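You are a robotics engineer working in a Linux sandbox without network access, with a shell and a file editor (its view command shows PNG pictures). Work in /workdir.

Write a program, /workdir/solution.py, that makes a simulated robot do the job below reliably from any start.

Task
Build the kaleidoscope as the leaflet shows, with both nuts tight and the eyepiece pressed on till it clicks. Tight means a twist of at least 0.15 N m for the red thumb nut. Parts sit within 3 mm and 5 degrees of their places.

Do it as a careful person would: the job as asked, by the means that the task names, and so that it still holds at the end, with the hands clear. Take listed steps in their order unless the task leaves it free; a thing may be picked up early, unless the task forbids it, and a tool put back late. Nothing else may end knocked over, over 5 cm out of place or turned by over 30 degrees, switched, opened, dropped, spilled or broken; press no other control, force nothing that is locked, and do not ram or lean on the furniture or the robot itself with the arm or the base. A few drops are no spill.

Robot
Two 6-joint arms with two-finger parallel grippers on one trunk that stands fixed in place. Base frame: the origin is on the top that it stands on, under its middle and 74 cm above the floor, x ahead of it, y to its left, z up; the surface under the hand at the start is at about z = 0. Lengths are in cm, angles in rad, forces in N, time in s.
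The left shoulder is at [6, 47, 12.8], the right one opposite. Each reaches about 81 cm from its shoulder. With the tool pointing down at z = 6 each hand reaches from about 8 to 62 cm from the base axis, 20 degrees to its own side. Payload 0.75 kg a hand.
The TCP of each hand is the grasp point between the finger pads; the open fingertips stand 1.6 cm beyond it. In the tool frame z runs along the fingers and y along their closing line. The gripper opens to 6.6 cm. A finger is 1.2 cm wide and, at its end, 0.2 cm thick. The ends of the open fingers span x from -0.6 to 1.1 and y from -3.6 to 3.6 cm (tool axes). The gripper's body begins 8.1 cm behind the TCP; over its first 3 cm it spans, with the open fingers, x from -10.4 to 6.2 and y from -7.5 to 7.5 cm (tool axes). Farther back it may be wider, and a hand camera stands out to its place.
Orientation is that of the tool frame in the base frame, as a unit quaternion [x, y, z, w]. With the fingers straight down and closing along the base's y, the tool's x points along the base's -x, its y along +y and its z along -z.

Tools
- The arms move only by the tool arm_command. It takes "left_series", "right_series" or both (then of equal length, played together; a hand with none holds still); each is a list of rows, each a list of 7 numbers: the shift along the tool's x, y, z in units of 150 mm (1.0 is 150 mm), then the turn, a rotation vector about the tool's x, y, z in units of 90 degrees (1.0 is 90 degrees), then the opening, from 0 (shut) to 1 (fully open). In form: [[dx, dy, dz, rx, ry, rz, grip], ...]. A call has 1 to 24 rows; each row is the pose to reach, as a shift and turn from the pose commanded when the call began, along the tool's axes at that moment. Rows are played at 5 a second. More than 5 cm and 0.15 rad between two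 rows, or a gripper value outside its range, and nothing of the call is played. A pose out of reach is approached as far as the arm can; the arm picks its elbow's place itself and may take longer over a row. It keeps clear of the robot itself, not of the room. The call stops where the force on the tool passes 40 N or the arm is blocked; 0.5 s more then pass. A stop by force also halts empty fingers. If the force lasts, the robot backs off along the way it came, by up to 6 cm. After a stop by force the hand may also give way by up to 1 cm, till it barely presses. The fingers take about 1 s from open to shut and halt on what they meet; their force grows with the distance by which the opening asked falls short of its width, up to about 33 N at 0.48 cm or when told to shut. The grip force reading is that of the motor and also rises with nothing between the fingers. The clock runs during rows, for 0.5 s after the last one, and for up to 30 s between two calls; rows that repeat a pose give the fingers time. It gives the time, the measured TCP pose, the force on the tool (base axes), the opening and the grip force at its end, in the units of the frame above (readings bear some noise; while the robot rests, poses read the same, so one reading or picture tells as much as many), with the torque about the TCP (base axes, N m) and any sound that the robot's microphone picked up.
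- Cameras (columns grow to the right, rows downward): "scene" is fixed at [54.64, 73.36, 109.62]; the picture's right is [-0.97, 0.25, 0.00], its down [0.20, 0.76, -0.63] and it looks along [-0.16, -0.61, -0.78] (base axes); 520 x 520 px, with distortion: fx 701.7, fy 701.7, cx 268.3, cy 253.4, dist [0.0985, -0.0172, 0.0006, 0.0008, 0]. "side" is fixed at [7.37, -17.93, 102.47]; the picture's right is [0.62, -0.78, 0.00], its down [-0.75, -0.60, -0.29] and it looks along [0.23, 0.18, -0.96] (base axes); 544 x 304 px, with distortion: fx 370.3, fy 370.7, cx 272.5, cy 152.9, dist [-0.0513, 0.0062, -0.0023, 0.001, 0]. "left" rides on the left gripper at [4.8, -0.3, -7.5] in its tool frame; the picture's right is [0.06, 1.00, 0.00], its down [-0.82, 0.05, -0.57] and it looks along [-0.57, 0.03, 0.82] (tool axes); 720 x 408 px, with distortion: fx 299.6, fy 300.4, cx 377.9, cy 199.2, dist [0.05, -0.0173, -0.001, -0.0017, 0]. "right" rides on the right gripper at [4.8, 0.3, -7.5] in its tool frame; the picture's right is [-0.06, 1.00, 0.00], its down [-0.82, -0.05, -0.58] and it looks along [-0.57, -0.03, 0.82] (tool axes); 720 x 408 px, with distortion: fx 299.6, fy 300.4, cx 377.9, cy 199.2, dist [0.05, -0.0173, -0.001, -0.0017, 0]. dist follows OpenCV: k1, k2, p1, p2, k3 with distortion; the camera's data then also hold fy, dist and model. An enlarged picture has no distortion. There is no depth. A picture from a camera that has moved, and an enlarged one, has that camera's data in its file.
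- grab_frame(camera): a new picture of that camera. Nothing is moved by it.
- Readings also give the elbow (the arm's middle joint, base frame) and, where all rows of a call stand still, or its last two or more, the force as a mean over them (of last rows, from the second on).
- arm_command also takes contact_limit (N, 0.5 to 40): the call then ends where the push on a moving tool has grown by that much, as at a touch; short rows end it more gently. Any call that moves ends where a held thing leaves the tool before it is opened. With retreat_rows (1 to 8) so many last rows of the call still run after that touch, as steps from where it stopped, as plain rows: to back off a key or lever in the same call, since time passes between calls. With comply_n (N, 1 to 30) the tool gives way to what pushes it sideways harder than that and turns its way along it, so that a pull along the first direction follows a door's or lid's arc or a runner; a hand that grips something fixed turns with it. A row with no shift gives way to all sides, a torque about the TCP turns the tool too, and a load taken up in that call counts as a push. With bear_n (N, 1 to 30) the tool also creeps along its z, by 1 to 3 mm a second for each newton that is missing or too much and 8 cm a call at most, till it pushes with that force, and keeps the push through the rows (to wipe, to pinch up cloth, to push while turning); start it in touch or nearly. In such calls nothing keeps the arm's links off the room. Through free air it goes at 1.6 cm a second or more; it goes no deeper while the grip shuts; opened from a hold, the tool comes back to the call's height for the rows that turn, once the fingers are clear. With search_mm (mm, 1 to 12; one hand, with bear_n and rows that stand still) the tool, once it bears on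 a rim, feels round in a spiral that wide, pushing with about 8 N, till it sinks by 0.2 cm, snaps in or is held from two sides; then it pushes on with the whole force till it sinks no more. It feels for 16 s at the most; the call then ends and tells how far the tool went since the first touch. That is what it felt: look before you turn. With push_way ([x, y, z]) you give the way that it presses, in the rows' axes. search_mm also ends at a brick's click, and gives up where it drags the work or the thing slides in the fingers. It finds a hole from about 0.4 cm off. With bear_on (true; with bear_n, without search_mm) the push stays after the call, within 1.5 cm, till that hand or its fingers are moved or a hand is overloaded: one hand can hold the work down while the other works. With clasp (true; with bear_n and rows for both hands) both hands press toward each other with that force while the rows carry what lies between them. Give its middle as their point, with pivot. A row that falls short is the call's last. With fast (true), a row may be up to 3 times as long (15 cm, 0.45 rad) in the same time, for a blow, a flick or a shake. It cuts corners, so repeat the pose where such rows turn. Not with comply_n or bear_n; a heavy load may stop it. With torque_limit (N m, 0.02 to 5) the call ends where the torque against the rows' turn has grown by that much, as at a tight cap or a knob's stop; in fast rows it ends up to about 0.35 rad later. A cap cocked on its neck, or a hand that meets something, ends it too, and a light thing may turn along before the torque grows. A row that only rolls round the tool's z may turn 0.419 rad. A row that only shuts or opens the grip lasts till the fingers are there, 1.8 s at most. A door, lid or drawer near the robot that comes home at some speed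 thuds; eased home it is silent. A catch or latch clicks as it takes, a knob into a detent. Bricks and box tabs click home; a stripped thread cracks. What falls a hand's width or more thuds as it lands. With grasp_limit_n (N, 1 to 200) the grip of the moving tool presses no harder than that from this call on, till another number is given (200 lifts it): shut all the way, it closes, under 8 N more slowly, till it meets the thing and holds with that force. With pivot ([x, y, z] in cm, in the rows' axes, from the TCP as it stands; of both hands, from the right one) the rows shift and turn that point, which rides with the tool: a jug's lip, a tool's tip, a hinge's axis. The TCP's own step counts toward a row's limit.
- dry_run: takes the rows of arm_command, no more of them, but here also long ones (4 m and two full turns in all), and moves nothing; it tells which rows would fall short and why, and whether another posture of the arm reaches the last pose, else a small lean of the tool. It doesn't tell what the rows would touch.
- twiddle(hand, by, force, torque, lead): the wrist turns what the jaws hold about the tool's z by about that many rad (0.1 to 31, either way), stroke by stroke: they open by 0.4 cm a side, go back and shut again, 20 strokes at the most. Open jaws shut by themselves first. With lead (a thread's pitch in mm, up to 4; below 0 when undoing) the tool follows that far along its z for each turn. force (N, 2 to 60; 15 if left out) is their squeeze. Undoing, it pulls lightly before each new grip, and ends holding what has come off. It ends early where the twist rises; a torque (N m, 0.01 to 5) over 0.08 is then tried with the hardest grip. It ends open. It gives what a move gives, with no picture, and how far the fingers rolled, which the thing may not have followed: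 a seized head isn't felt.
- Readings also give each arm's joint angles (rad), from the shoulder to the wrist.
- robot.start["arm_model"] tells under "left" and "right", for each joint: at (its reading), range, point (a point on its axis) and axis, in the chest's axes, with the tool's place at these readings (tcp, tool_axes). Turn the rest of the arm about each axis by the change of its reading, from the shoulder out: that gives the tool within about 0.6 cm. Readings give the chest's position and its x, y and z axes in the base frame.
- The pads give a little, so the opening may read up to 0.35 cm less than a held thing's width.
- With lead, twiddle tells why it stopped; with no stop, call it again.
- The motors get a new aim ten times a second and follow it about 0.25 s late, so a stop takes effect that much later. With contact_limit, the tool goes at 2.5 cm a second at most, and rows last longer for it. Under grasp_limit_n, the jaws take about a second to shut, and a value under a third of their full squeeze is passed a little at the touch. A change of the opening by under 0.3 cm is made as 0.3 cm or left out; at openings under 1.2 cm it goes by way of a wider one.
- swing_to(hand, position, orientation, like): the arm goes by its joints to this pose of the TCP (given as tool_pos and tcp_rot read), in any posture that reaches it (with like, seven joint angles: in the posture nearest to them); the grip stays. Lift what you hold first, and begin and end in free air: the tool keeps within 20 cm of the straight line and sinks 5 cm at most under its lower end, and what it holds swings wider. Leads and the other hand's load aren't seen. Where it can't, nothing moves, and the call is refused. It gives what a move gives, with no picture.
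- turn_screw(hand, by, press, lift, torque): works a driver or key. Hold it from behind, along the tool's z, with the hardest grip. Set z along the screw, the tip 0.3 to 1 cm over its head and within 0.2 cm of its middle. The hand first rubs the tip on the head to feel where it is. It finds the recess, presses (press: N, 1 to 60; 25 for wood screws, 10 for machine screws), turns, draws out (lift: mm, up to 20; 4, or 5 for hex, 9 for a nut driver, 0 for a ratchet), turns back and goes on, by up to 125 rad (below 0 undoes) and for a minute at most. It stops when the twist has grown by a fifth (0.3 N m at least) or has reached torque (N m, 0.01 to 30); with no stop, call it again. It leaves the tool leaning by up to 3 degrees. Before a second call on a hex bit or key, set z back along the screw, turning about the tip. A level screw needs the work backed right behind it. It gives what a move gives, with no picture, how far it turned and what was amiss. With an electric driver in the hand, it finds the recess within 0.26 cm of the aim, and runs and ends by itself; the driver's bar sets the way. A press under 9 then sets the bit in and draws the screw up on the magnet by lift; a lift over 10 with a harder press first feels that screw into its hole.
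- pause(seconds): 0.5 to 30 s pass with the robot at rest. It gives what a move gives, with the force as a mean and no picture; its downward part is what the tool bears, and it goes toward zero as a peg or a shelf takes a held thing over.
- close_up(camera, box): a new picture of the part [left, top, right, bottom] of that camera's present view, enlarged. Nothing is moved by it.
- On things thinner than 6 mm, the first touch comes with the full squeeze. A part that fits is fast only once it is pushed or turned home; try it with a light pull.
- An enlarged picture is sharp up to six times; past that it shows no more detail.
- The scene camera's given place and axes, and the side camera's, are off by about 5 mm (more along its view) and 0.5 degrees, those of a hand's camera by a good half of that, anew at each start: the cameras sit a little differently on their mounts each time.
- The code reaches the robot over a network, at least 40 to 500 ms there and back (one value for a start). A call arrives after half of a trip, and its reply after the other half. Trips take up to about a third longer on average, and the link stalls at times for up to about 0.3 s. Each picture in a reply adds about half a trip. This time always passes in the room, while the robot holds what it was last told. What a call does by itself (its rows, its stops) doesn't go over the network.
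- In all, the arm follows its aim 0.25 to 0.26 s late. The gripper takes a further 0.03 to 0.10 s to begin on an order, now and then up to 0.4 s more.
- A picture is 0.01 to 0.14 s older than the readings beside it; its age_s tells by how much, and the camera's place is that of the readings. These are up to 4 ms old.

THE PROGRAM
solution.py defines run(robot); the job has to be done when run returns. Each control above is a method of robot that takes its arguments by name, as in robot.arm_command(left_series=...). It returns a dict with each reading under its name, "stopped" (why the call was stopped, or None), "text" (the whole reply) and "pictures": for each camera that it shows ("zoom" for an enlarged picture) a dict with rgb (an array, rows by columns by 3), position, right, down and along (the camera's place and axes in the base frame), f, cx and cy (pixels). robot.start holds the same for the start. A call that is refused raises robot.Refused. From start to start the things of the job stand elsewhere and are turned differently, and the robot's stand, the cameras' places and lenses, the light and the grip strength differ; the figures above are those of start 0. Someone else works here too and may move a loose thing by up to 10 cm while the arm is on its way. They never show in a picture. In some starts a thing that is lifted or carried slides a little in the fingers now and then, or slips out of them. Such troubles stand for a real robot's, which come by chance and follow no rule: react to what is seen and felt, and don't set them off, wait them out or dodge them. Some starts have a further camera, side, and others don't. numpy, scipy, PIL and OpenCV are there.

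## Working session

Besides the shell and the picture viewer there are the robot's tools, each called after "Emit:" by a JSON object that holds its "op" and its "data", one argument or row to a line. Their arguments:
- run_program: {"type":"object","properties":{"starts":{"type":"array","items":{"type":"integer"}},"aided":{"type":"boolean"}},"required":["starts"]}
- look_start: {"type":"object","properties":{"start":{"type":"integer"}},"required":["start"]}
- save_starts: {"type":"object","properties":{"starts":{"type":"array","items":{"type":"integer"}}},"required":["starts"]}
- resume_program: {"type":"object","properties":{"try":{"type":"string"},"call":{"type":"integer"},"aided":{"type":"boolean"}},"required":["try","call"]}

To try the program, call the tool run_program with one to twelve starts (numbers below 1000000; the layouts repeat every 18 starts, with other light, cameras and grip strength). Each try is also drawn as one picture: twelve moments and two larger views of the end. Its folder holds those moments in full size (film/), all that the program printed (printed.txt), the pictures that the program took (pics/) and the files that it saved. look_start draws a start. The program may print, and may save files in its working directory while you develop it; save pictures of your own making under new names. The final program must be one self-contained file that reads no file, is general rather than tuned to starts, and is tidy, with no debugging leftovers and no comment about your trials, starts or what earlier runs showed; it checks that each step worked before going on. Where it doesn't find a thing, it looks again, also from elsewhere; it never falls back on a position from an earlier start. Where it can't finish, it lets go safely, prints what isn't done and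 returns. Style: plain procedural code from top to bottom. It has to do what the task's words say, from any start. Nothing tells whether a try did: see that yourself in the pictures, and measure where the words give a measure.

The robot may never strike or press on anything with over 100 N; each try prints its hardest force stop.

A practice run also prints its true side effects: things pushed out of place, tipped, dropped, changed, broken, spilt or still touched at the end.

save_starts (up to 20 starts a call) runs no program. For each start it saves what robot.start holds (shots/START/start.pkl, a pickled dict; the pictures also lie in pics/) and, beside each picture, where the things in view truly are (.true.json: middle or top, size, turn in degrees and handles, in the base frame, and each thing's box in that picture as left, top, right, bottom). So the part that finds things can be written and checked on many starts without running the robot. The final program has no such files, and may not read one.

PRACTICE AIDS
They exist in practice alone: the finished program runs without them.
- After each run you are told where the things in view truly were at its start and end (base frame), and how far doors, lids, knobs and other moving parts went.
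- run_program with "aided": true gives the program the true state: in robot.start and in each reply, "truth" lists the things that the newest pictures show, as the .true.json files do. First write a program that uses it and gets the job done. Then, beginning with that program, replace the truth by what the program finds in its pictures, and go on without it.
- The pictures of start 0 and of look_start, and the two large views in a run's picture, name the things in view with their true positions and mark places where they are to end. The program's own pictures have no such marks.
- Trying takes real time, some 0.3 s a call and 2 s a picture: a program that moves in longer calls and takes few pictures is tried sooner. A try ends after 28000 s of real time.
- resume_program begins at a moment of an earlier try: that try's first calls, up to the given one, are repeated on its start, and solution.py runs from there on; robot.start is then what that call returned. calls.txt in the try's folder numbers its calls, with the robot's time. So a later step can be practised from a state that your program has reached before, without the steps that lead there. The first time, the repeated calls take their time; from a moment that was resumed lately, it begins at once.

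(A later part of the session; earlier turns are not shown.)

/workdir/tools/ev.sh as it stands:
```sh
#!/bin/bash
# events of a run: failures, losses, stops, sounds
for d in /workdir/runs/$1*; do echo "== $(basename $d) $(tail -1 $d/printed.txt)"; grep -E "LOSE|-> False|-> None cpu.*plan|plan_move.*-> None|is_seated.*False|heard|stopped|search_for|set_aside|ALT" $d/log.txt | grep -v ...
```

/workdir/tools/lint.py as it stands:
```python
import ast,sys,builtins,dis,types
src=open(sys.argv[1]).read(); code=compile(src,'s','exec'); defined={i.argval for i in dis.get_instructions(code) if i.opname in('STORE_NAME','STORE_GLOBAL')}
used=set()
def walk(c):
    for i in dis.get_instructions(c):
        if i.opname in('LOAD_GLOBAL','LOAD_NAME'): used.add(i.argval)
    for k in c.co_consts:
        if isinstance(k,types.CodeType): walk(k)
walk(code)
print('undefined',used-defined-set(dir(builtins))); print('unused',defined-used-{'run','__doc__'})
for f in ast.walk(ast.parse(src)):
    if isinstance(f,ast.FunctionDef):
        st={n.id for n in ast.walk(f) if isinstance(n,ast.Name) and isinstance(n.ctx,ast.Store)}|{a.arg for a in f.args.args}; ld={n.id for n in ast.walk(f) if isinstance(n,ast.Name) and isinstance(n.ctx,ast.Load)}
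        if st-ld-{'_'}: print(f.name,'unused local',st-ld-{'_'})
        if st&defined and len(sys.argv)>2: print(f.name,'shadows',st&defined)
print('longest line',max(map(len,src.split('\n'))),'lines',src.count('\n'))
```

Emit:
{"op": "run_program", "data": {
  "starts": [3001,4517,5229,6850,7783,9122,10463,20336,31415,45678,77777,123456],
  "aided": true
}}

```text
start 3001: the program ran to its end; ended at 1520 s after 878 calls; force stops 0; side effects: none; picture: runs/036_start3001/film.png
truly, at the start (base frame, cm): kaleidoscope foot middle [31.0, 1.0, 6.8], turned -90.0 degrees; round mirror middle [42.8, -0.2, 2.0], turned 73.0 degrees; black spacer middle [18.1, 14.2, 1.9], turned 46.0 degrees; blue glass wheel middle [33.5, 20.0, 2.0], turned -90.0 degrees; orange glass wheel middle [25.0, -18.0, 2.0], turned -90.0 degrees; wooden arm middle [42.0, -12.0, 1.7], turned -90.0 degrees; brass tube middle [24.4, -40.2, 2.0], turned -9.0 degrees; mirror prism middle [42.5, 9.0, 6.9], turned -90.0 degrees; red thumb nut middle [19.5, -7.3, 1.9], turned -150.0 degrees; red thumb nut middle [15.4, 8.5, 1.2], turned -89.0 degrees; black eyepiece middle [43.2, 29.5, 2.2], turned -86.0 degrees; kaleidoscope board middle [42.5, 1.0, 1.6], turned -90.0 degrees; kaleidoscope leaflet middle [57.2, 1.0, 14.3], turned -90.0 degrees; blue glass block middle [30.8, 37.7, 1.1], turned -100.0 degrees; white glass block middle [39.8, 38.3, 1.1], turned -105.0 degrees; blue glass block middle [22.5, 37.8, 1.1], turned 75.0 degrees
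truly, at the end (base frame, cm): kaleidoscope foot middle [30.6, 1.3, 6.8], turned -89.0 degrees; round mirror middle [30.6, 1.1, 3.9], turned 162.0 degrees; blue glass wheel middle [30.5, 5.3, 6.4], turned -104.0 degrees; orange glass wheel middle [30.5, 5.3, 8.4], turned -89.0 degrees; wooden arm middle [30.6, -1.9, 10.9], turned -89.0 degrees; brass tube middle [30.5, 1.1, 13.8], turned -51.0 degrees; mirror prism middle [30.5, 1.1, 14.6], turned -104.0 degrees; red thumb nut middle [30.5, 5.3, 10.4], turned -150.0 degrees; red thumb nut middle [30.7, -5.5, 12.5], turned -80.0 degrees; black eyepiece middle [30.5, 1.1, 20.4], turned -107.0 degrees; blue glass block middle [22.5, 37.8, 1.1], turned 75.0 degrees; blue glass block middle [30.8, 37.7, 1.1], turned -100.0 degrees; white glass block middle [39.8, 38.3, 1.1], turned -105.0 degrees; green glass block middle [22.2, 49.3, 1.1], turned -15.0 degrees; blue glass block middle [30.6, 48.5, 1.1], turned -30.0 degrees; blue glass block middle [38.9, 48.2, 1.1], turned -80.0 degrees
The kaleidoscope is built.

start 4517: the program ran to its end; ended at 1301 s after 724 calls; force stops 0; side effects: none; picture: runs/036_start4517/film.png
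truly, at the start (base frame, cm): kaleidoscope foot middle [31.0, 1.0, 6.8], turned -90.0 degrees; round mirror middle [16.5, 3.4, 1.6], turned 54.0 degrees; black spacer middle [26.4, 32.0, 0.9], turned -84.0 degrees; blue glass wheel middle [33.5, 20.0, 2.0], turned -90.0 degrees; orange glass wheel middle [21.3, -17.4, 2.0], turned 110.0 degrees; wooden arm middle [42.0, -12.0, 1.7], turned -90.0 degrees; brass tube middle [33.0, -28.2, 6.4], turned 112.0 degrees; mirror prism middle [42.5, 9.0, 6.9], turned -90.0 degrees; red thumb nut middle [33.4, -17.5, 1.9], turned -91.0 degrees; red thumb nut middle [17.6, 11.4, 1.9], turned -71.0 degrees; black eyepiece middle [48.9, 30.3, 2.2], turned -72.0 degrees; kaleidoscope board middle [42.5, 1.0, 1.6], turned -90.0 degrees; kaleidoscope leaflet middle [57.2, 1.0, 14.3], turned -90.0 degrees; blue glass block middle [30.8, 37.7, 1.1], turned -100.0 degrees; white glass block middle [39.8, 38.3, 1.1], turned -105.0 degrees; blue glass block middle [22.5, 37.8, 1.1], turned 75.0 degrees
truly, at the end (base frame, cm): kaleidoscope foot middle [30.9, 1.2, 6.8], turned -92.0 degrees; round mirror middle [30.9, 1.0, 3.9], turned 125.0 degrees; blue glass wheel middle [31.1, 5.2, 6.4], turned -108.0 degrees; orange glass wheel middle [31.0, 5.2, 8.4], turned 107.0 degrees; wooden arm middle [30.8, -2.0, 10.9], turned -92.0 degrees; brass tube middle [30.9, 1.0, 13.8], turned 139.0 degrees; mirror prism middle [30.9, 1.0, 14.6], turned -107.0 degrees; red thumb nut middle [30.6, -5.6, 12.5], turned -127.0 degrees; red thumb nut middle [31.0, 5.2, 10.4], turned -76.0 degrees; black eyepiece middle [30.9, 1.0, 20.4], turned -116.0 degrees; blue glass block middle [22.5, 37.8, 1.1], turned 75.0 degrees; blue glass block middle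 [30.8, 37.7, 1.1], turned -100.0 degrees; white glass block middle [39.8, 38.3, 1.1], turned -105.0 degrees; blue glass block middle [30.6, 48.5, 1.1], turned -30.0 degrees; green glass block middle [22.2, 49.3, 1.1], turned -15.0 degrees; blue glass block middle [38.9, 48.2, 1.1], turned -80.0 degrees
The kaleidoscope is built.

start 5229: the program ran to its end; ended at 1172 s after 698 calls; force stops 0; side effects: none; picture: runs/036_start5229/film.png
truly, at the start (base frame, cm): kaleidoscope foot middle [31.0, 1.0, 6.8], turned -90.0 degrees; round mirror middle [19.0, 11.7, 2.0], turned -163.0 degrees; black spacer middle [15.3, 27.9, 0.9], turned 90.0 degrees; blue glass wheel middle [34.5, 19.5, 2.0], turned -172.0 degrees; orange glass wheel middle [23.4, -26.9, 2.0], turned -77.0 degrees; wooden arm middle [42.0, -12.0, 1.7], turned -90.0 degrees; brass tube middle [35.0, -21.3, 6.4], turned -59.0 degrees; mirror prism middle [42.5, 9.0, 6.9], turned -90.0 degrees; red thumb nut middle [16.0, 1.7, 1.2], turned 91.0 degrees; red thumb nut middle [16.3, -3.3, 1.2], turned -112.0 degrees; black eyepiece middle [41.1, 30.1, 2.2], turned -147.0 degrees; kaleidoscope board middle [42.5, 1.0, 1.6], turned -90.0 degrees; kaleidoscope leaflet middle [57.2, 1.0, 14.3], turned -90.0 degrees; blue glass block middle [30.8, 37.7, 1.1], turned -100.0 degrees; blue glass block middle [22.5, 37.8, 1.1], turned 75.0 degrees; white glass block middle [39.8, 38.3, 1.1], turned -105.0 degrees
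truly, at the end (base frame, cm): kaleidoscope foot middle [30.9, 2.2, 6.8], turned -89.0 degrees; round mirror middle [30.8, 2.0, 3.9], turned -174.0 degrees; black spacer middle [30.7, 6.2, 4.5], turned 121.0 degrees; blue glass wheel middle [30.8, 6.2, 6.4], turned 173.0 degrees; orange glass wheel middle [30.7, 6.2, 8.4], turned -62.0 degrees; wooden arm middle [31.0, -0.9, 10.9], turned -89.0 degrees; brass tube middle [30.9, 2.1, 13.8], turned -43.0 degrees; mirror prism middle [30.9, 2.1, 14.6], turned -104.0 degrees; red thumb nut middle [31.0, -4.6, 12.5], turned 67.0 degrees; red thumb nut middle [30.8, 6.2, 10.4], turned 75.0 degrees; black eyepiece middle [30.9, 2.1, 20.4], turned -176.0 degrees; blue glass block middle [22.5, 37.8, 1.1], turned 75.0 degrees; blue glass block middle [30.8, 37.7, 1.1], turned -100.0 degrees; white glass block middle [39.8, 38.3, 1.1], turned -105.0 degrees; green glass block middle [22.2, 49.3, 1.1], turned -15.0 degrees; blue glass block middle [30.6, 48.5, 1.1], turned -30.0 degrees
The kaleidoscope is built.

start 6850: the program ran to its end; ended at 1211 s after 705 calls; force stops 0; side effects: none; picture: runs/036_start6850/film.png
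truly, at the start (base frame, cm): kaleidoscope foot middle [28.0, -1.0, 6.8], turned -87.0 degrees; round mirror middle [37.9, 2.3, 2.0], turned 84.0 degrees; black spacer middle [39.8, 12.6, 1.9], turned -150.0 degrees; blue glass wheel middle [29.5, 18.1, 2.0], turned -87.0 degrees; orange glass wheel middle [17.2, -26.3, 2.0], turned -157.0 degrees; wooden arm middle [39.7, -13.4, 1.7], turned -87.0 degrees; brass tube middle [44.3, -26.1, 6.4], turned -54.0 degrees; mirror prism middle [39.1, 7.6, 6.9], turned -87.0 degrees; red thumb nut middle [40.6, 18.3, 1.9], turned 94.0 degrees; red thumb nut middle [31.7, -28.3, 1.9], turned -153.0 degrees; black eyepiece middle [43.4, 27.9, 2.2], turned -156.0 degrees; kaleidoscope board middle [39.5, -0.4, 1.6], turned -87.0 degrees; kaleidoscope leaflet middle [54.2, 0.4, 14.3], turned -87.0 degrees; blue glass block middle [30.8, 37.7, 1.1], turned -100.0 degrees; white glass block middle [39.8, 38.3, 1.1], turned -105.0 degrees; blue glass block middle [22.5, 37.8, 1.1], turned 75.0 degrees
truly, at the end (base frame, cm): kaleidoscope foot middle [27.8, -1.4, 6.8], turned -92.0 degrees; round mirror middle [27.8, -1.7, 3.9], turned -38.0 degrees; black spacer middle [27.9, 2.5, 4.5], turned -62.0 degrees; blue glass wheel middle [27.9, 2.5, 6.4], turned -104.0 degrees; orange glass wheel middle [27.9, 2.6, 8.4], turned -159.0 degrees; wooden arm middle [27.7, -4.6, 10.9], turned -92.0 degrees; brass tube middle [27.8, -1.6, 13.8], turned -28.0 degrees; mirror prism middle [27.8, -1.6, 14.6], turned -82.0 degrees; red thumb nut middle [27.9, 2.6, 10.4], turned 152.0 degrees; red thumb nut middle [27.6, -8.2, 12.5], turned -132.0 degrees; black eyepiece middle [27.8, -1.6, 20.4], turned 168.0 degrees; blue glass block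 middle [22.5, 37.8, 1.1], turned 75.0 degrees; blue glass block middle [30.8, 37.7, 1.1], turned -100.0 degrees; white glass block middle [39.8, 38.3, 1.1], turned -105.0 degrees; green glass block middle [22.2, 49.3, 1.1], turned -15.0 degrees; blue glass block middle [30.6, 48.5, 1.1], turned -30.0 degrees
The kaleidoscope is built.

start 7783: the program ran to its end; ended at 1276 s after 754 calls; force stops 0; side effects: none; picture: runs/036_start7783/film.png
truly, at the start (base frame, cm): kaleidoscope foot middle [29.9, -5.6, 6.8], turned 116.0 degrees; round mirror middle [48.8, 8.8, 2.0], turned 86.0 degrees; black spacer middle [46.8, 20.7, 1.9], turned -2.0 degrees; blue glass wheel middle [36.9, 13.4, 2.0], turned -5.0 degrees; orange glass wheel middle [31.4, -30.4, 2.0], turned 4.0 degrees; wooden arm middle [46.7, -17.0, 1.7], turned -90.0 degrees; brass tube middle [50.5, -46.3, 2.0], turned 1.0 degrees; mirror prism middle [47.3, 4.0, 6.9], turned -90.0 degrees; red thumb nut middle [37.3, 24.1, 1.9], turned -86.0 degrees; red thumb nut middle [25.3, 10.7, 1.9], turned 116.0 degrees; black eyepiece middle [27.2, 24.9, 2.2], turned 92.0 degrees; kaleidoscope board middle [47.2, -4.0, 1.6], turned -90.0 degrees; blue glass block middle [35.8, 32.7, 1.1], turned -100.0 degrees; blue glass block middle [27.5, 32.8, 1.1], turned 75.0 degrees; white glass block middle [44.8, 33.3, 1.1], turned -105.0 degrees; kaleidoscope leaflet middle [61.9, -4.1, 14.3], turned -90.0 degrees
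truly, at the end (base frame, cm): kaleidoscope foot middle [29.4, -5.0, 6.8], turned 111.0 degrees; round mirror middle [29.4, -4.8, 3.9], turned -56.0 degrees; black spacer middle [30.8, -8.7, 4.5], turned -43.0 degrees; blue glass wheel middle [30.8, -8.7, 6.4], turned 75.0 degrees; orange glass wheel middle [30.9, -8.7, 8.4], turned 24.0 degrees; wooden arm middle [28.3, -2.0, 10.9], turned 111.0 degrees; brass tube middle [29.5, -4.8, 13.8], turned 168.0 degrees; mirror prism middle [29.4, -4.8, 14.6], turned -72.0 degrees; red thumb nut middle [30.9, -8.7, 10.4], turned -6.0 degrees; red thumb nut middle [27.0, 1.4, 12.5], turned 71.0 degrees; black eyepiece middle [29.5, -4.7, 20.4], turned -144.0 degrees; blue glass block middle [27.5, 32.8, 1.1], turned 75.0 degrees; blue glass block middle [35.8, 32.7, 1.1], turned -100.0 degrees; green glass block middle [27.2, 44.3, 1.1], turned -15.0 degrees; white glass block middle [44.8, 33.3, 1.1], turned -105.0 degrees; blue glass block middle [35.6, 43.5, 1.1], turned -30.0 degrees
The kaleidoscope is built.

start 9122: the program ran to its end; ended at 1135 s after 670 calls; force stops 0; side effects: none; picture: runs/036_start9122/film.png
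truly, at the start (base frame, cm): kaleidoscope foot middle [35.8, -5.1, 6.8], turned -89.0 degrees; round mirror middle [23.8, 8.2, 2.0], turned -46.0 degrees; black spacer middle [27.5, 24.2, 1.9], turned 150.0 degrees; blue glass wheel middle [43.6, 12.6, 2.0], turned -177.0 degrees; orange glass wheel middle [24.2, -24.1, 2.0], turned -163.0 degrees; wooden arm middle [47.0, -17.9, 1.7], turned -89.0 degrees; brass tube middle [52.8, -32.8, 6.4], turned -2.0 degrees; mirror prism middle [47.1, 3.1, 6.9], turned -89.0 degrees; red thumb nut middle [24.7, -10.2, 1.9], turned -2.0 degrees; red thumb nut middle [39.0, -24.0, 1.9], turned -23.0 degrees; black eyepiece middle [44.3, 24.8, 2.2], turned 141.0 degrees; kaleidoscope board middle [47.3, -4.9, 1.6], turned -89.0 degrees; blue glass block middle [35.8, 32.7, 1.1], turned -100.0 degrees; blue glass block middle [27.5, 32.8, 1.1], turned 75.0 degrees; white glass block middle [44.8, 33.3, 1.1], turned -105.0 degrees; kaleidoscope leaflet middle [61.9, -4.6, 14.3], turned -89.0 degrees
truly, at the end (base frame, cm): kaleidoscope foot middle [35.0, -5.6, 6.8], turned -84.0 degrees; round mirror middle [35.1, -5.8, 3.9], turned 19.0 degrees; black spacer middle [34.7, -1.7, 4.5], turned -68.0 degrees; blue glass wheel middle [34.7, -1.7, 6.4], turned 172.0 degrees; orange glass wheel middle [34.6, -1.7, 8.4], turned -142.0 degrees; wooden arm middle [35.4, -8.8, 10.9], turned -84.0 degrees; brass tube middle [35.1, -5.8, 13.8], turned 35.0 degrees; mirror prism middle [35.1, -5.7, 14.6], turned -82.0 degrees; red thumb nut middle [34.6, -1.6, 10.4], turned -13.0 degrees; red thumb nut middle [35.7, -12.4, 12.5], turned -7.0 degrees; black eyepiece middle [35.1, -5.8, 20.4], turned -137.0 degrees; blue glass block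 middle [27.5, 32.8, 1.1], turned 75.0 degrees; blue glass block middle [35.8, 32.7, 1.1], turned -100.0 degrees; white glass block middle [44.8, 33.3, 1.1], turned -105.0 degrees; green glass block middle [27.2, 44.3, 1.1], turned -15.0 degrees; blue glass block middle [35.6, 43.5, 1.1], turned -30.0 degrees
The kaleidoscope is built.

start 10463: the program ran to its end; ended at 1319 s after 704 calls; force stops 0; side effects: none; picture: runs/036_start10463/film.png
truly, at the start (base frame, cm): kaleidoscope foot middle [31.0, 1.0, 6.8], turned -90.0 degrees; round mirror middle [27.8, 29.4, 2.0], turned 91.0 degrees; black spacer middle [16.4, 11.9, 0.9], turned 131.0 degrees; blue glass wheel middle [39.1, 25.3, 2.0], turned 176.0 degrees; orange glass wheel middle [18.4, -20.3, 2.0], turned -153.0 degrees; wooden arm middle [42.0, -12.0, 1.7], turned -90.0 degrees; brass tube middle [32.2, -41.0, 2.0], turned 167.0 degrees; mirror prism middle [42.5, 9.0, 6.9], turned -90.0 degrees; red thumb nut middle [40.9, 1.4, 1.9], turned -166.0 degrees; red thumb nut middle [17.8, 4.2, 1.9], turned 168.0 degrees; black eyepiece middle [21.9, 22.3, 2.2], turned 168.0 degrees; kaleidoscope board middle [42.5, 1.0, 1.6], turned -90.0 degrees; kaleidoscope leaflet middle [57.2, 1.0, 14.3], turned -90.0 degrees; blue glass block middle [30.8, 37.7, 1.1], turned -100.0 degrees; white glass block middle [39.8, 38.3, 1.1], turned -105.0 degrees; blue glass block middle [22.5, 37.8, 1.1], turned 75.0 degrees
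truly, at the end (base frame, cm): kaleidoscope foot middle [30.1, 1.2, 6.8], turned -90.0 degrees; round mirror middle [30.1, 1.0, 3.9], turned 45.0 degrees; black spacer middle [30.1, 5.3, 4.5], turned 71.0 degrees; blue glass wheel middle [30.1, 5.3, 6.4], turned 145.0 degrees; orange glass wheel middle [30.1, 5.3, 8.4], turned -154.0 degrees; wooden arm middle [30.1, -2.0, 10.9], turned -90.0 degrees; brass tube middle [30.1, 1.0, 13.8], turned -15.0 degrees; mirror prism middle [30.1, 1.0, 14.6], turned -80.0 degrees; red thumb nut middle [30.1, 5.2, 10.4], turned 137.0 degrees; red thumb nut middle [30.1, -5.6, 12.5], turned 146.0 degrees; black eyepiece middle [30.1, 1.0, 20.4], turned 167.0 degrees; blue glass block middle [22.5, 37.8, 1.1], turned 75.0 degrees; blue glass block middle [30.8, 37.7, 1.1], turned -100.0 degrees; white glass block middle [39.8, 38.3, 1.1], turned -105.0 degrees; green glass block middle [22.2, 49.3, 1.1], turned -15.0 degrees; blue glass block middle [30.6, 48.5, 1.1], turned -30.0 degrees
The kaleidoscope is built.

start 20336: the program ran to its end; ended at 1252 s after 685 calls; force stops 0; side effects: none; picture: runs/036_start20336/film.png
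truly, at the start (base frame, cm): kaleidoscope foot middle [35.8, -5.1, 6.8], turned -89.0 degrees; round mirror middle [23.8, 8.2, 2.0], turned -46.0 degrees; black spacer middle [27.5, 24.2, 1.9], turned 150.0 degrees; blue glass wheel middle [43.6, 12.5, 2.0], turned -177.0 degrees; orange glass wheel middle [24.2, -24.1, 2.0], turned -163.0 degrees; wooden arm middle [47.0, -17.9, 1.7], turned -89.0 degrees; brass tube middle [52.7, -32.8, 6.4], turned -2.0 degrees; mirror prism middle [47.1, 3.1, 6.9], turned -89.0 degrees; red thumb nut middle [24.7, -10.2, 1.9], turned -2.0 degrees; red thumb nut middle [39.0, -24.0, 1.9], turned -23.0 degrees; black eyepiece middle [44.3, 24.7, 2.2], turned 141.0 degrees; kaleidoscope board middle [47.3, -4.9, 1.6], turned -89.0 degrees; kaleidoscope leaflet middle [61.9, -4.7, 14.3], turned -89.0 degrees; blue glass block middle [35.8, 32.7, 1.1], turned -100.0 degrees; blue glass block middle [27.5, 32.8, 1.1], turned 75.0 degrees; white glass block middle [44.8, 33.3, 1.1], turned -105.0 degrees
truly, at the end (base frame, cm): kaleidoscope foot middle [34.4, -5.6, 6.8], turned -84.0 degrees; round mirror middle [34.5, -5.8, 3.9], turned -57.0 degrees; black spacer middle [34.0, -1.6, 4.5], turned 141.0 degrees; blue glass wheel middle [34.0, -1.6, 6.4], turned -158.0 degrees; orange glass wheel middle [34.0, -1.6, 8.4], turned -142.0 degrees; wooden arm middle [34.8, -8.8, 10.9], turned -85.0 degrees; brass tube middle [34.5, -5.8, 13.8], turned 32.0 degrees; mirror prism middle [34.4, -5.8, 14.6], turned -86.0 degrees; red thumb nut middle [34.0, -1.6, 10.4], turned 1.0 degrees; red thumb nut middle [35.1, -12.4, 12.5], turned -15.0 degrees; black eyepiece middle [34.5, -5.8, 20.4], turned 12.0 degrees; blue glass block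 middle [27.5, 32.8, 1.1], turned 75.0 degrees; blue glass block middle [35.8, 32.7, 1.1], turned -100.0 degrees; white glass block middle [44.8, 33.3, 1.1], turned -105.0 degrees; green glass block middle [27.2, 44.3, 1.1], turned -15.0 degrees; blue glass block middle [35.6, 43.5, 1.1], turned -30.0 degrees
The kaleidoscope is built.

start 31415: the program ran to its end; ended at 1353 s after 740 calls; force stops 0; side effects: none; picture: runs/036_start31415/film.png
truly, at the start (base frame, cm): kaleidoscope foot middle [31.0, 1.0, 6.8], turned -90.0 degrees; round mirror middle [27.8, 29.4, 2.0], turned 91.0 degrees; black spacer middle [16.4, 11.9, 0.9], turned 131.0 degrees; blue glass wheel middle [39.1, 25.3, 2.0], turned 176.0 degrees; orange glass wheel middle [18.4, -20.3, 2.0], turned -153.0 degrees; wooden arm middle [42.0, -12.0, 1.7], turned -90.0 degrees; brass tube middle [32.2, -41.0, 2.0], turned 167.0 degrees; mirror prism middle [42.5, 9.0, 6.9], turned -90.0 degrees; red thumb nut middle [40.9, 1.4, 1.9], turned -166.0 degrees; red thumb nut middle [17.8, 4.2, 1.9], turned 168.0 degrees; black eyepiece middle [21.9, 22.3, 2.2], turned 168.0 degrees; kaleidoscope board middle [42.5, 1.0, 1.6], turned -90.0 degrees; kaleidoscope leaflet middle [57.2, 1.0, 14.3], turned -90.0 degrees; blue glass block middle [30.8, 37.7, 1.1], turned -100.0 degrees; white glass block middle [39.8, 38.3, 1.1], turned -105.0 degrees; blue glass block middle [22.5, 37.8, 1.1], turned 75.0 degrees
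truly, at the end (base frame, cm): kaleidoscope foot middle [30.3, -0.6, 6.8], turned -102.0 degrees; round mirror middle [30.3, -0.8, 3.9], turned 33.0 degrees; black spacer middle [31.2, 3.3, 4.5], turned 79.0 degrees; blue glass wheel middle [31.2, 3.4, 6.4], turned 133.0 degrees; orange glass wheel middle [31.2, 3.4, 8.4], turned 75.0 degrees; wooden arm middle [29.6, -3.7, 10.9], turned -102.0 degrees; brass tube middle [30.2, -0.8, 13.8], turned -27.0 degrees; mirror prism middle [30.3, -0.7, 14.6], turned -109.0 degrees; red thumb nut middle [31.1, 3.3, 10.4], turned 120.0 degrees; red thumb nut middle [28.9, -7.2, 12.5], turned 118.0 degrees; black eyepiece middle [30.2, -0.8, 20.4], turned 168.0 degrees; blue glass block middle [22.5, 37.8, 1.1], turned 75.0 degrees; blue glass block middle [30.8, 37.7, 1.1], turned -100.0 degrees; white glass block middle [39.8, 38.3, 1.1], turned -105.0 degrees; green glass block middle [22.2, 49.3, 1.1], turned -15.0 degrees; blue glass block middle [30.6, 48.5, 1.1], turned -30.0 degrees
The kaleidoscope is built.

start 45678: the program ran to its end; ended at 1330 s after 675 calls; force stops 0; side effects: none; picture: runs/036_start45678/film.png
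truly, at the start (base frame, cm): kaleidoscope foot middle [30.1, -1.1, 6.8], turned -89.0 degrees; round mirror middle [41.3, -1.2, 2.0], turned 93.0 degrees; black spacer middle [47.4, 29.0, 1.9], turned 43.0 degrees; blue glass wheel middle [32.3, 17.9, 2.0], turned -89.0 degrees; orange glass wheel middle [16.2, -23.6, 1.9], turned -116.0 degrees; wooden arm middle [41.3, -14.0, 1.7], turned -89.0 degrees; brass tube middle [44.4, -26.9, 6.4], turned -151.0 degrees; mirror prism middle [41.5, 7.1, 6.9], turned -89.0 degrees; red thumb nut middle [42.1, 24.7, 1.9], turned -95.0 degrees; red thumb nut middle [42.7, 14.5, 1.9], turned -33.0 degrees; black eyepiece middle [22.6, 24.8, 2.2], turned 171.0 degrees; kaleidoscope board middle [41.6, -0.9, 1.6], turned -89.0 degrees; kaleidoscope leaflet middle [56.3, -0.7, 14.3], turned -89.0 degrees; blue glass block middle [30.8, 37.7, 1.1], turned -100.0 degrees; blue glass block middle [22.5, 37.8, 1.1], turned 75.0 degrees; white glass block middle [39.8, 38.3, 1.1], turned -105.0 degrees
truly, at the end (base frame, cm): kaleidoscope foot middle [29.0, -1.9, 6.8], turned -90.0 degrees; round mirror middle [29.0, -2.1, 3.9], turned 79.0 degrees; black spacer middle [29.1, 2.1, 4.5], turned -3.0 degrees; blue glass wheel middle [29.1, 2.1, 6.4], turned -106.0 degrees; orange glass wheel middle [29.1, 2.1, 8.4], turned 178.0 degrees; wooden arm middle [29.0, -5.0, 10.9], turned -90.0 degrees; brass tube middle [29.0, -2.0, 13.8], turned -120.0 degrees; mirror prism middle [29.0, -2.1, 14.6], turned -106.0 degrees; red thumb nut middle [29.0, 2.1, 10.4], turned -123.0 degrees; red thumb nut middle [29.1, -8.7, 12.5], turned -66.0 degrees; black eyepiece middle [29.0, -2.0, 20.4], turned 15.0 degrees; blue glass block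 middle [22.5, 37.8, 1.1], turned 75.0 degrees; blue glass block middle [30.8, 37.7, 1.1], turned -100.0 degrees; white glass block middle [39.8, 38.3, 1.1], turned -105.0 degrees; green glass block middle [22.2, 49.3, 1.1], turned -15.0 degrees; blue glass block middle [30.6, 48.5, 1.1], turned -30.0 degrees
The kaleidoscope is built.

start 77777: the program ran to its end; ended at 1239 s after 676 calls; force stops 0; side effects: none; picture: runs/036_start77777/film.png
truly, at the start (base frame, cm): kaleidoscope foot middle [31.0, 1.0, 6.8], turned -90.0 degrees; round mirror middle [16.5, 3.4, 1.6], turned 54.0 degrees; black spacer middle [26.4, 32.0, 0.9], turned -84.0 degrees; blue glass wheel middle [33.5, 20.0, 2.0], turned -90.0 degrees; orange glass wheel middle [21.3, -17.4, 2.0], turned 110.0 degrees; wooden arm middle [42.0, -12.0, 1.7], turned -90.0 degrees; brass tube middle [33.0, -28.2, 6.4], turned 112.0 degrees; mirror prism middle [42.5, 9.0, 6.9], turned -90.0 degrees; red thumb nut middle [33.4, -17.5, 1.9], turned -91.0 degrees; red thumb nut middle [17.6, 11.4, 1.9], turned -71.0 degrees; black eyepiece middle [48.9, 30.3, 2.2], turned -72.0 degrees; kaleidoscope board middle [42.5, 1.0, 1.6], turned -90.0 degrees; kaleidoscope leaflet middle [57.2, 1.0, 14.3], turned -90.0 degrees; blue glass block middle [30.8, 37.7, 1.1], turned -100.0 degrees; white glass block middle [39.8, 38.3, 1.1], turned -105.0 degrees; blue glass block middle [22.5, 37.8, 1.1], turned 75.0 degrees
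truly, at the end (base frame, cm): kaleidoscope foot middle [30.7, 0.9, 6.8], turned -92.0 degrees; round mirror middle [30.6, 0.7, 3.9], turned 121.0 degrees; black spacer middle [30.8, 4.9, 4.5], turned -48.0 degrees; blue glass wheel middle [30.8, 4.9, 6.4], turned -107.0 degrees; orange glass wheel middle [30.8, 4.9, 8.4], turned 108.0 degrees; wooden arm middle [30.6, -2.3, 10.9], turned -93.0 degrees; brass tube middle [30.7, 0.7, 13.8], turned 136.0 degrees; mirror prism middle [30.7, 0.7, 14.6], turned -101.0 degrees; red thumb nut middle [30.8, 4.9, 10.4], turned -78.0 degrees; red thumb nut middle [30.4, -5.9, 12.5], turned -76.0 degrees; black eyepiece middle [30.7, 0.7, 20.4], turned -119.0 degrees; blue glass block middle [22.5, 37.8, 1.1], turned 75.0 degrees; blue glass block middle [30.8, 37.7, 1.1], turned -100.0 degrees; white glass block middle [39.8, 38.3, 1.1], turned -105.0 degrees; green glass block middle [22.2, 49.3, 1.1], turned -15.0 degrees; blue glass block middle [30.6, 48.5, 1.1], turned -30.0 degrees
The kaleidoscope is built.

start 123456: the program ran to its end; ended at 1331 s after 724 calls; force stops 0; side effects: none; picture: runs/036_start123456/film.png
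truly, at the start (base frame, cm): kaleidoscope foot middle [30.1, -1.1, 6.8], turned -89.0 degrees; round mirror middle [41.3, -1.2, 2.0], turned 93.0 degrees; black spacer middle [47.4, 28.9, 1.9], turned 43.0 degrees; blue glass wheel middle [32.3, 17.9, 2.0], turned -89.0 degrees; orange glass wheel middle [16.2, -23.6, 1.9], turned -116.0 degrees; wooden arm middle [41.3, -14.0, 1.7], turned -89.0 degrees; brass tube middle [44.4, -26.9, 6.4], turned -151.0 degrees; mirror prism middle [41.5, 7.0, 6.9], turned -89.0 degrees; red thumb nut middle [42.1, 24.6, 1.9], turned -95.0 degrees; red thumb nut middle [42.7, 14.5, 1.9], turned -33.0 degrees; black eyepiece middle [22.6, 24.8, 2.2], turned 171.0 degrees; kaleidoscope board middle [41.6, -1.0, 1.6], turned -89.0 degrees; blue glass block middle [30.8, 37.7, 1.1], turned -100.0 degrees; kaleidoscope leaflet middle [56.3, -0.7, 14.3], turned -89.0 degrees; white glass block middle [39.8, 38.3, 1.1], turned -105.0 degrees; blue glass block middle [22.5, 37.8, 1.1], turned 75.0 degrees
truly, at the end (base frame, cm): kaleidoscope foot middle [29.6, -2.1, 6.8], turned -88.0 degrees; round mirror middle [29.6, -2.3, 3.9], turned 58.0 degrees; black spacer middle [29.5, 1.9, 4.5], turned -1.0 degrees; blue glass wheel middle [29.5, 2.0, 6.4], turned -102.0 degrees; orange glass wheel middle [29.5, 2.0, 8.4], turned -163.0 degrees; wooden arm middle [29.7, -5.2, 10.9], turned -88.0 degrees; brass tube middle [29.7, -2.2, 13.8], turned -116.0 degrees; mirror prism middle [29.7, -2.2, 14.6], turned -99.0 degrees; red thumb nut middle [29.5, 1.9, 10.4], turned -118.0 degrees; red thumb nut middle [29.8, -8.9, 12.5], turned -84.0 degrees; black eyepiece middle [29.7, -2.2, 20.4], turned -38.0 degrees; blue glass block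 middle [22.5, 37.8, 1.1], turned 75.0 degrees; blue glass block middle [30.8, 37.7, 1.1], turned -100.0 degrees; white glass block middle [39.8, 38.3, 1.1], turned -105.0 degrees; green glass block middle [22.2, 49.3, 1.1], turned -15.0 degrees; blue glass block middle [30.6, 48.5, 1.1], turned -30.0 degrees
The kaleidoscope is built.
```

```bash
cd /workdir; tools/ev.sh 036 12 140; grep STRAIGHTEN runs/036*/log.txt; grep -h "wring.*->" runs/036*/log.txt | awk '{print $6}' | sort | uniq -c; grep -B1 -h "wring.*-> True" runs/036*/log.txt | grep -o "T \[[^]]*\]" | awk '{print $4}' | tr '\n' ' '
```

```text
== 036_start10463 The kaleidoscope is built.
 10 #7 find_fixture 1 board -> False
== 036_start123456 The kaleidoscope is built.
== 036_start20336 The kaleidoscope is built.
== 036_start3001 The kaleidoscope is built.
 416 #208 LOSE mirror [42.81 0.1 1.11] truth ([44.3, 4.8, 2.0], 72.0, 0, [1.0, 2.9])
 416 #208 pick_up mirror left lean 15 cost 2.8 open 5.5 place None -> False
 465 #234 search_for mirror -> True
 485 #242 !  ['stopped in row 6 (right hand): the held thing left the tool; ']
 488 #245 LOSE mirror [44.39 5.13 4.34] truth ([44.1, 4.9, 2.0], 71.0, 0, [1.0, 2.9])
 488 #245 pick_up mirror right lean 30 cost 6.3 open 5.5 place (array([ 10., -12., 0.]), 0) -> False
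 546 #273 search_for mirror -> True
 923 #509 !  ['stopped in row 6 (right hand): the held thing left the tool; ']
 926 #512 LOSE arm [ 42.02 -11.78 4.65] truth ([41.9, -12.4, 1.7], -89.0, 0, [1.0, 2.4])
 926 #512 pick_up arm right lean 0 cost 1.8 open 6.6 place None -> False
 972 #537 search_for arm -> True
1236 #705 !  ['heard: thud', 'stopped in row 7 (right hand): the held thing left the tool; ']
== 036_start31415 The kaleidoscope is built.
 351 #163 LOSE spacer [17.3 11.27 0.12] truth ([12.6, 15.3, 0.9], 131.0, 0, [0.0, 1.8])
 351 #163 pick_up spacer left lean 0 cost 1.3 open 3.5 place None -> False
 412 #191 search_for spacer -> True
== 036_start4517 The kaleidoscope is built.
 478 #239 !  ['stopped in row 5 (left hand): the held thing left the tool; ']
 478 #239 travel left [30.43 4.92 14.49] -> False
 478 #239 insert left blue wheel -> False
 480 #242 LOSE blue wheel [32.88 18.3 8.52] truth ([33.6, 20.2, 2.0], -90.0, 0, [1.0, 3.0])
 480 #242 set_aside left blue wheel -> None
 538 #270 search_for blue wheel -> True
 891 #475 LOSE post nut [ 32.67 -17.3 1.14] truth ([28.4, -20.5, 1.9], -88.0, 0, [1.0, 2.8])
 891 #475 pick_up post nut right lean 0 cost 1.2 open 4.1 place None -> False
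 941 #500 search_for post nut -> True
== 036_start45678 The kaleidoscope is built.
== 036_start5229 The kaleidoscope is built.
 533 #294 pick_up axle nut left lean 30 cost 2.7 open 4.1 place None -> False
 546 #299 pick_up axle nut left lean 15 cost 2.9 open 4.1 place None -> False
== 036_start6850 The kaleidoscope is built.
== 036_start77777 The kaleidoscope is built.
== 036_start7783 The kaleidoscope is built.
== 036_start9122 The kaleidoscope is built.
     24 True
0.35] 0.32] 0.33] 0.28] 0.29] 0.29] 0.42] 0.3] 0.32] 0.29] 0.3] 0.28] 0.31] 0.27] 0.28] 0.27] 0.31] 0.28] 0.28] 0.27] 0.38] 0.29] 0.28] 0.33] 
```

```bash
cd /workdir && cat tools/x.sh && tools/x.sh && wc -l solution.py && ./py tools/lint.py solution.py s; ls runs | tail -5; head -60 solution.py
```

```text
#!/bin/bash
cd /workdir; cat src/*.py "$@" > solution.py; python3 -m py_compile solution.py && echo built $(wc -l < solution.py)
built 2002
2002 solution.py
undefined set()
unused set()
longest line 120 lines 2002
036_start5229
036_start6850
036_start77777
036_start7783
036_start9122
"""Builds the kaleidoscope in the order of its leaflet.

Every part has a small solid model whose edges are fitted to the pictures. The hand that works and
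the hand that watches are fitted together with the parts, so each move is a measured difference.
Lengths are in cm, angles in rad, poses are 4 x 4 matrices in the base frame.
"""
from functools import lru_cache
from itertools import product
from types import SimpleNamespace

import cv2
import numpy as np
from scipy.spatial import ConvexHull, cKDTree
from scipy.spatial.transform import Rotation

HANDS = ("left", "right")
UP = np.array([0.0, 0.0, 1.0])
DEG = np.pi / 180


# ---------------------------------------------------------------- geometry

def unit(v):
    v = np.asarray(v, float)
    return v / np.maximum(np.linalg.norm(v, axis=-1, keepdims=True), 1e-12)


def size(v):
    return float(np.linalg.norm(v))


def turn(rotvec):
    return cv2.Rodrigues(np.asarray(rotvec, float))[0]


def turn_of(R):
    return Rotation.from_matrix(R).as_rotvec()


def turn_between(a, b):
    """The least turn that takes direction a to direction b."""
    axis = np.cross(unit(a), unit(b))
    angle = np.arctan2(size(axis), unit(a) @ unit(b))
    if size(axis) < 1e-9:
        axis = np.cross(a, [0.6, 0.8, 0.0])
    return turn(unit(axis) * angle)


def frame(R=None, p=(0, 0, 0)):
    T = np.eye(4)
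    if R is not None:
        T[:3, :3] = R
    T[:3, 3] = p
    return T


def inv(T):
    return frame(T[:3, :3].T, -T[:3, :3].T @ T[:3, 3])
```

```bash
cd /workdir && cp solution.py /tmp/solution_final_v1.py && md5sum solution.py && grep -n -i "truth\|open(\|pickle\|harness" solution.py | head
```

```text
4e1765c705c7a644d8e7e49d4c4a30a8  solution.py
```

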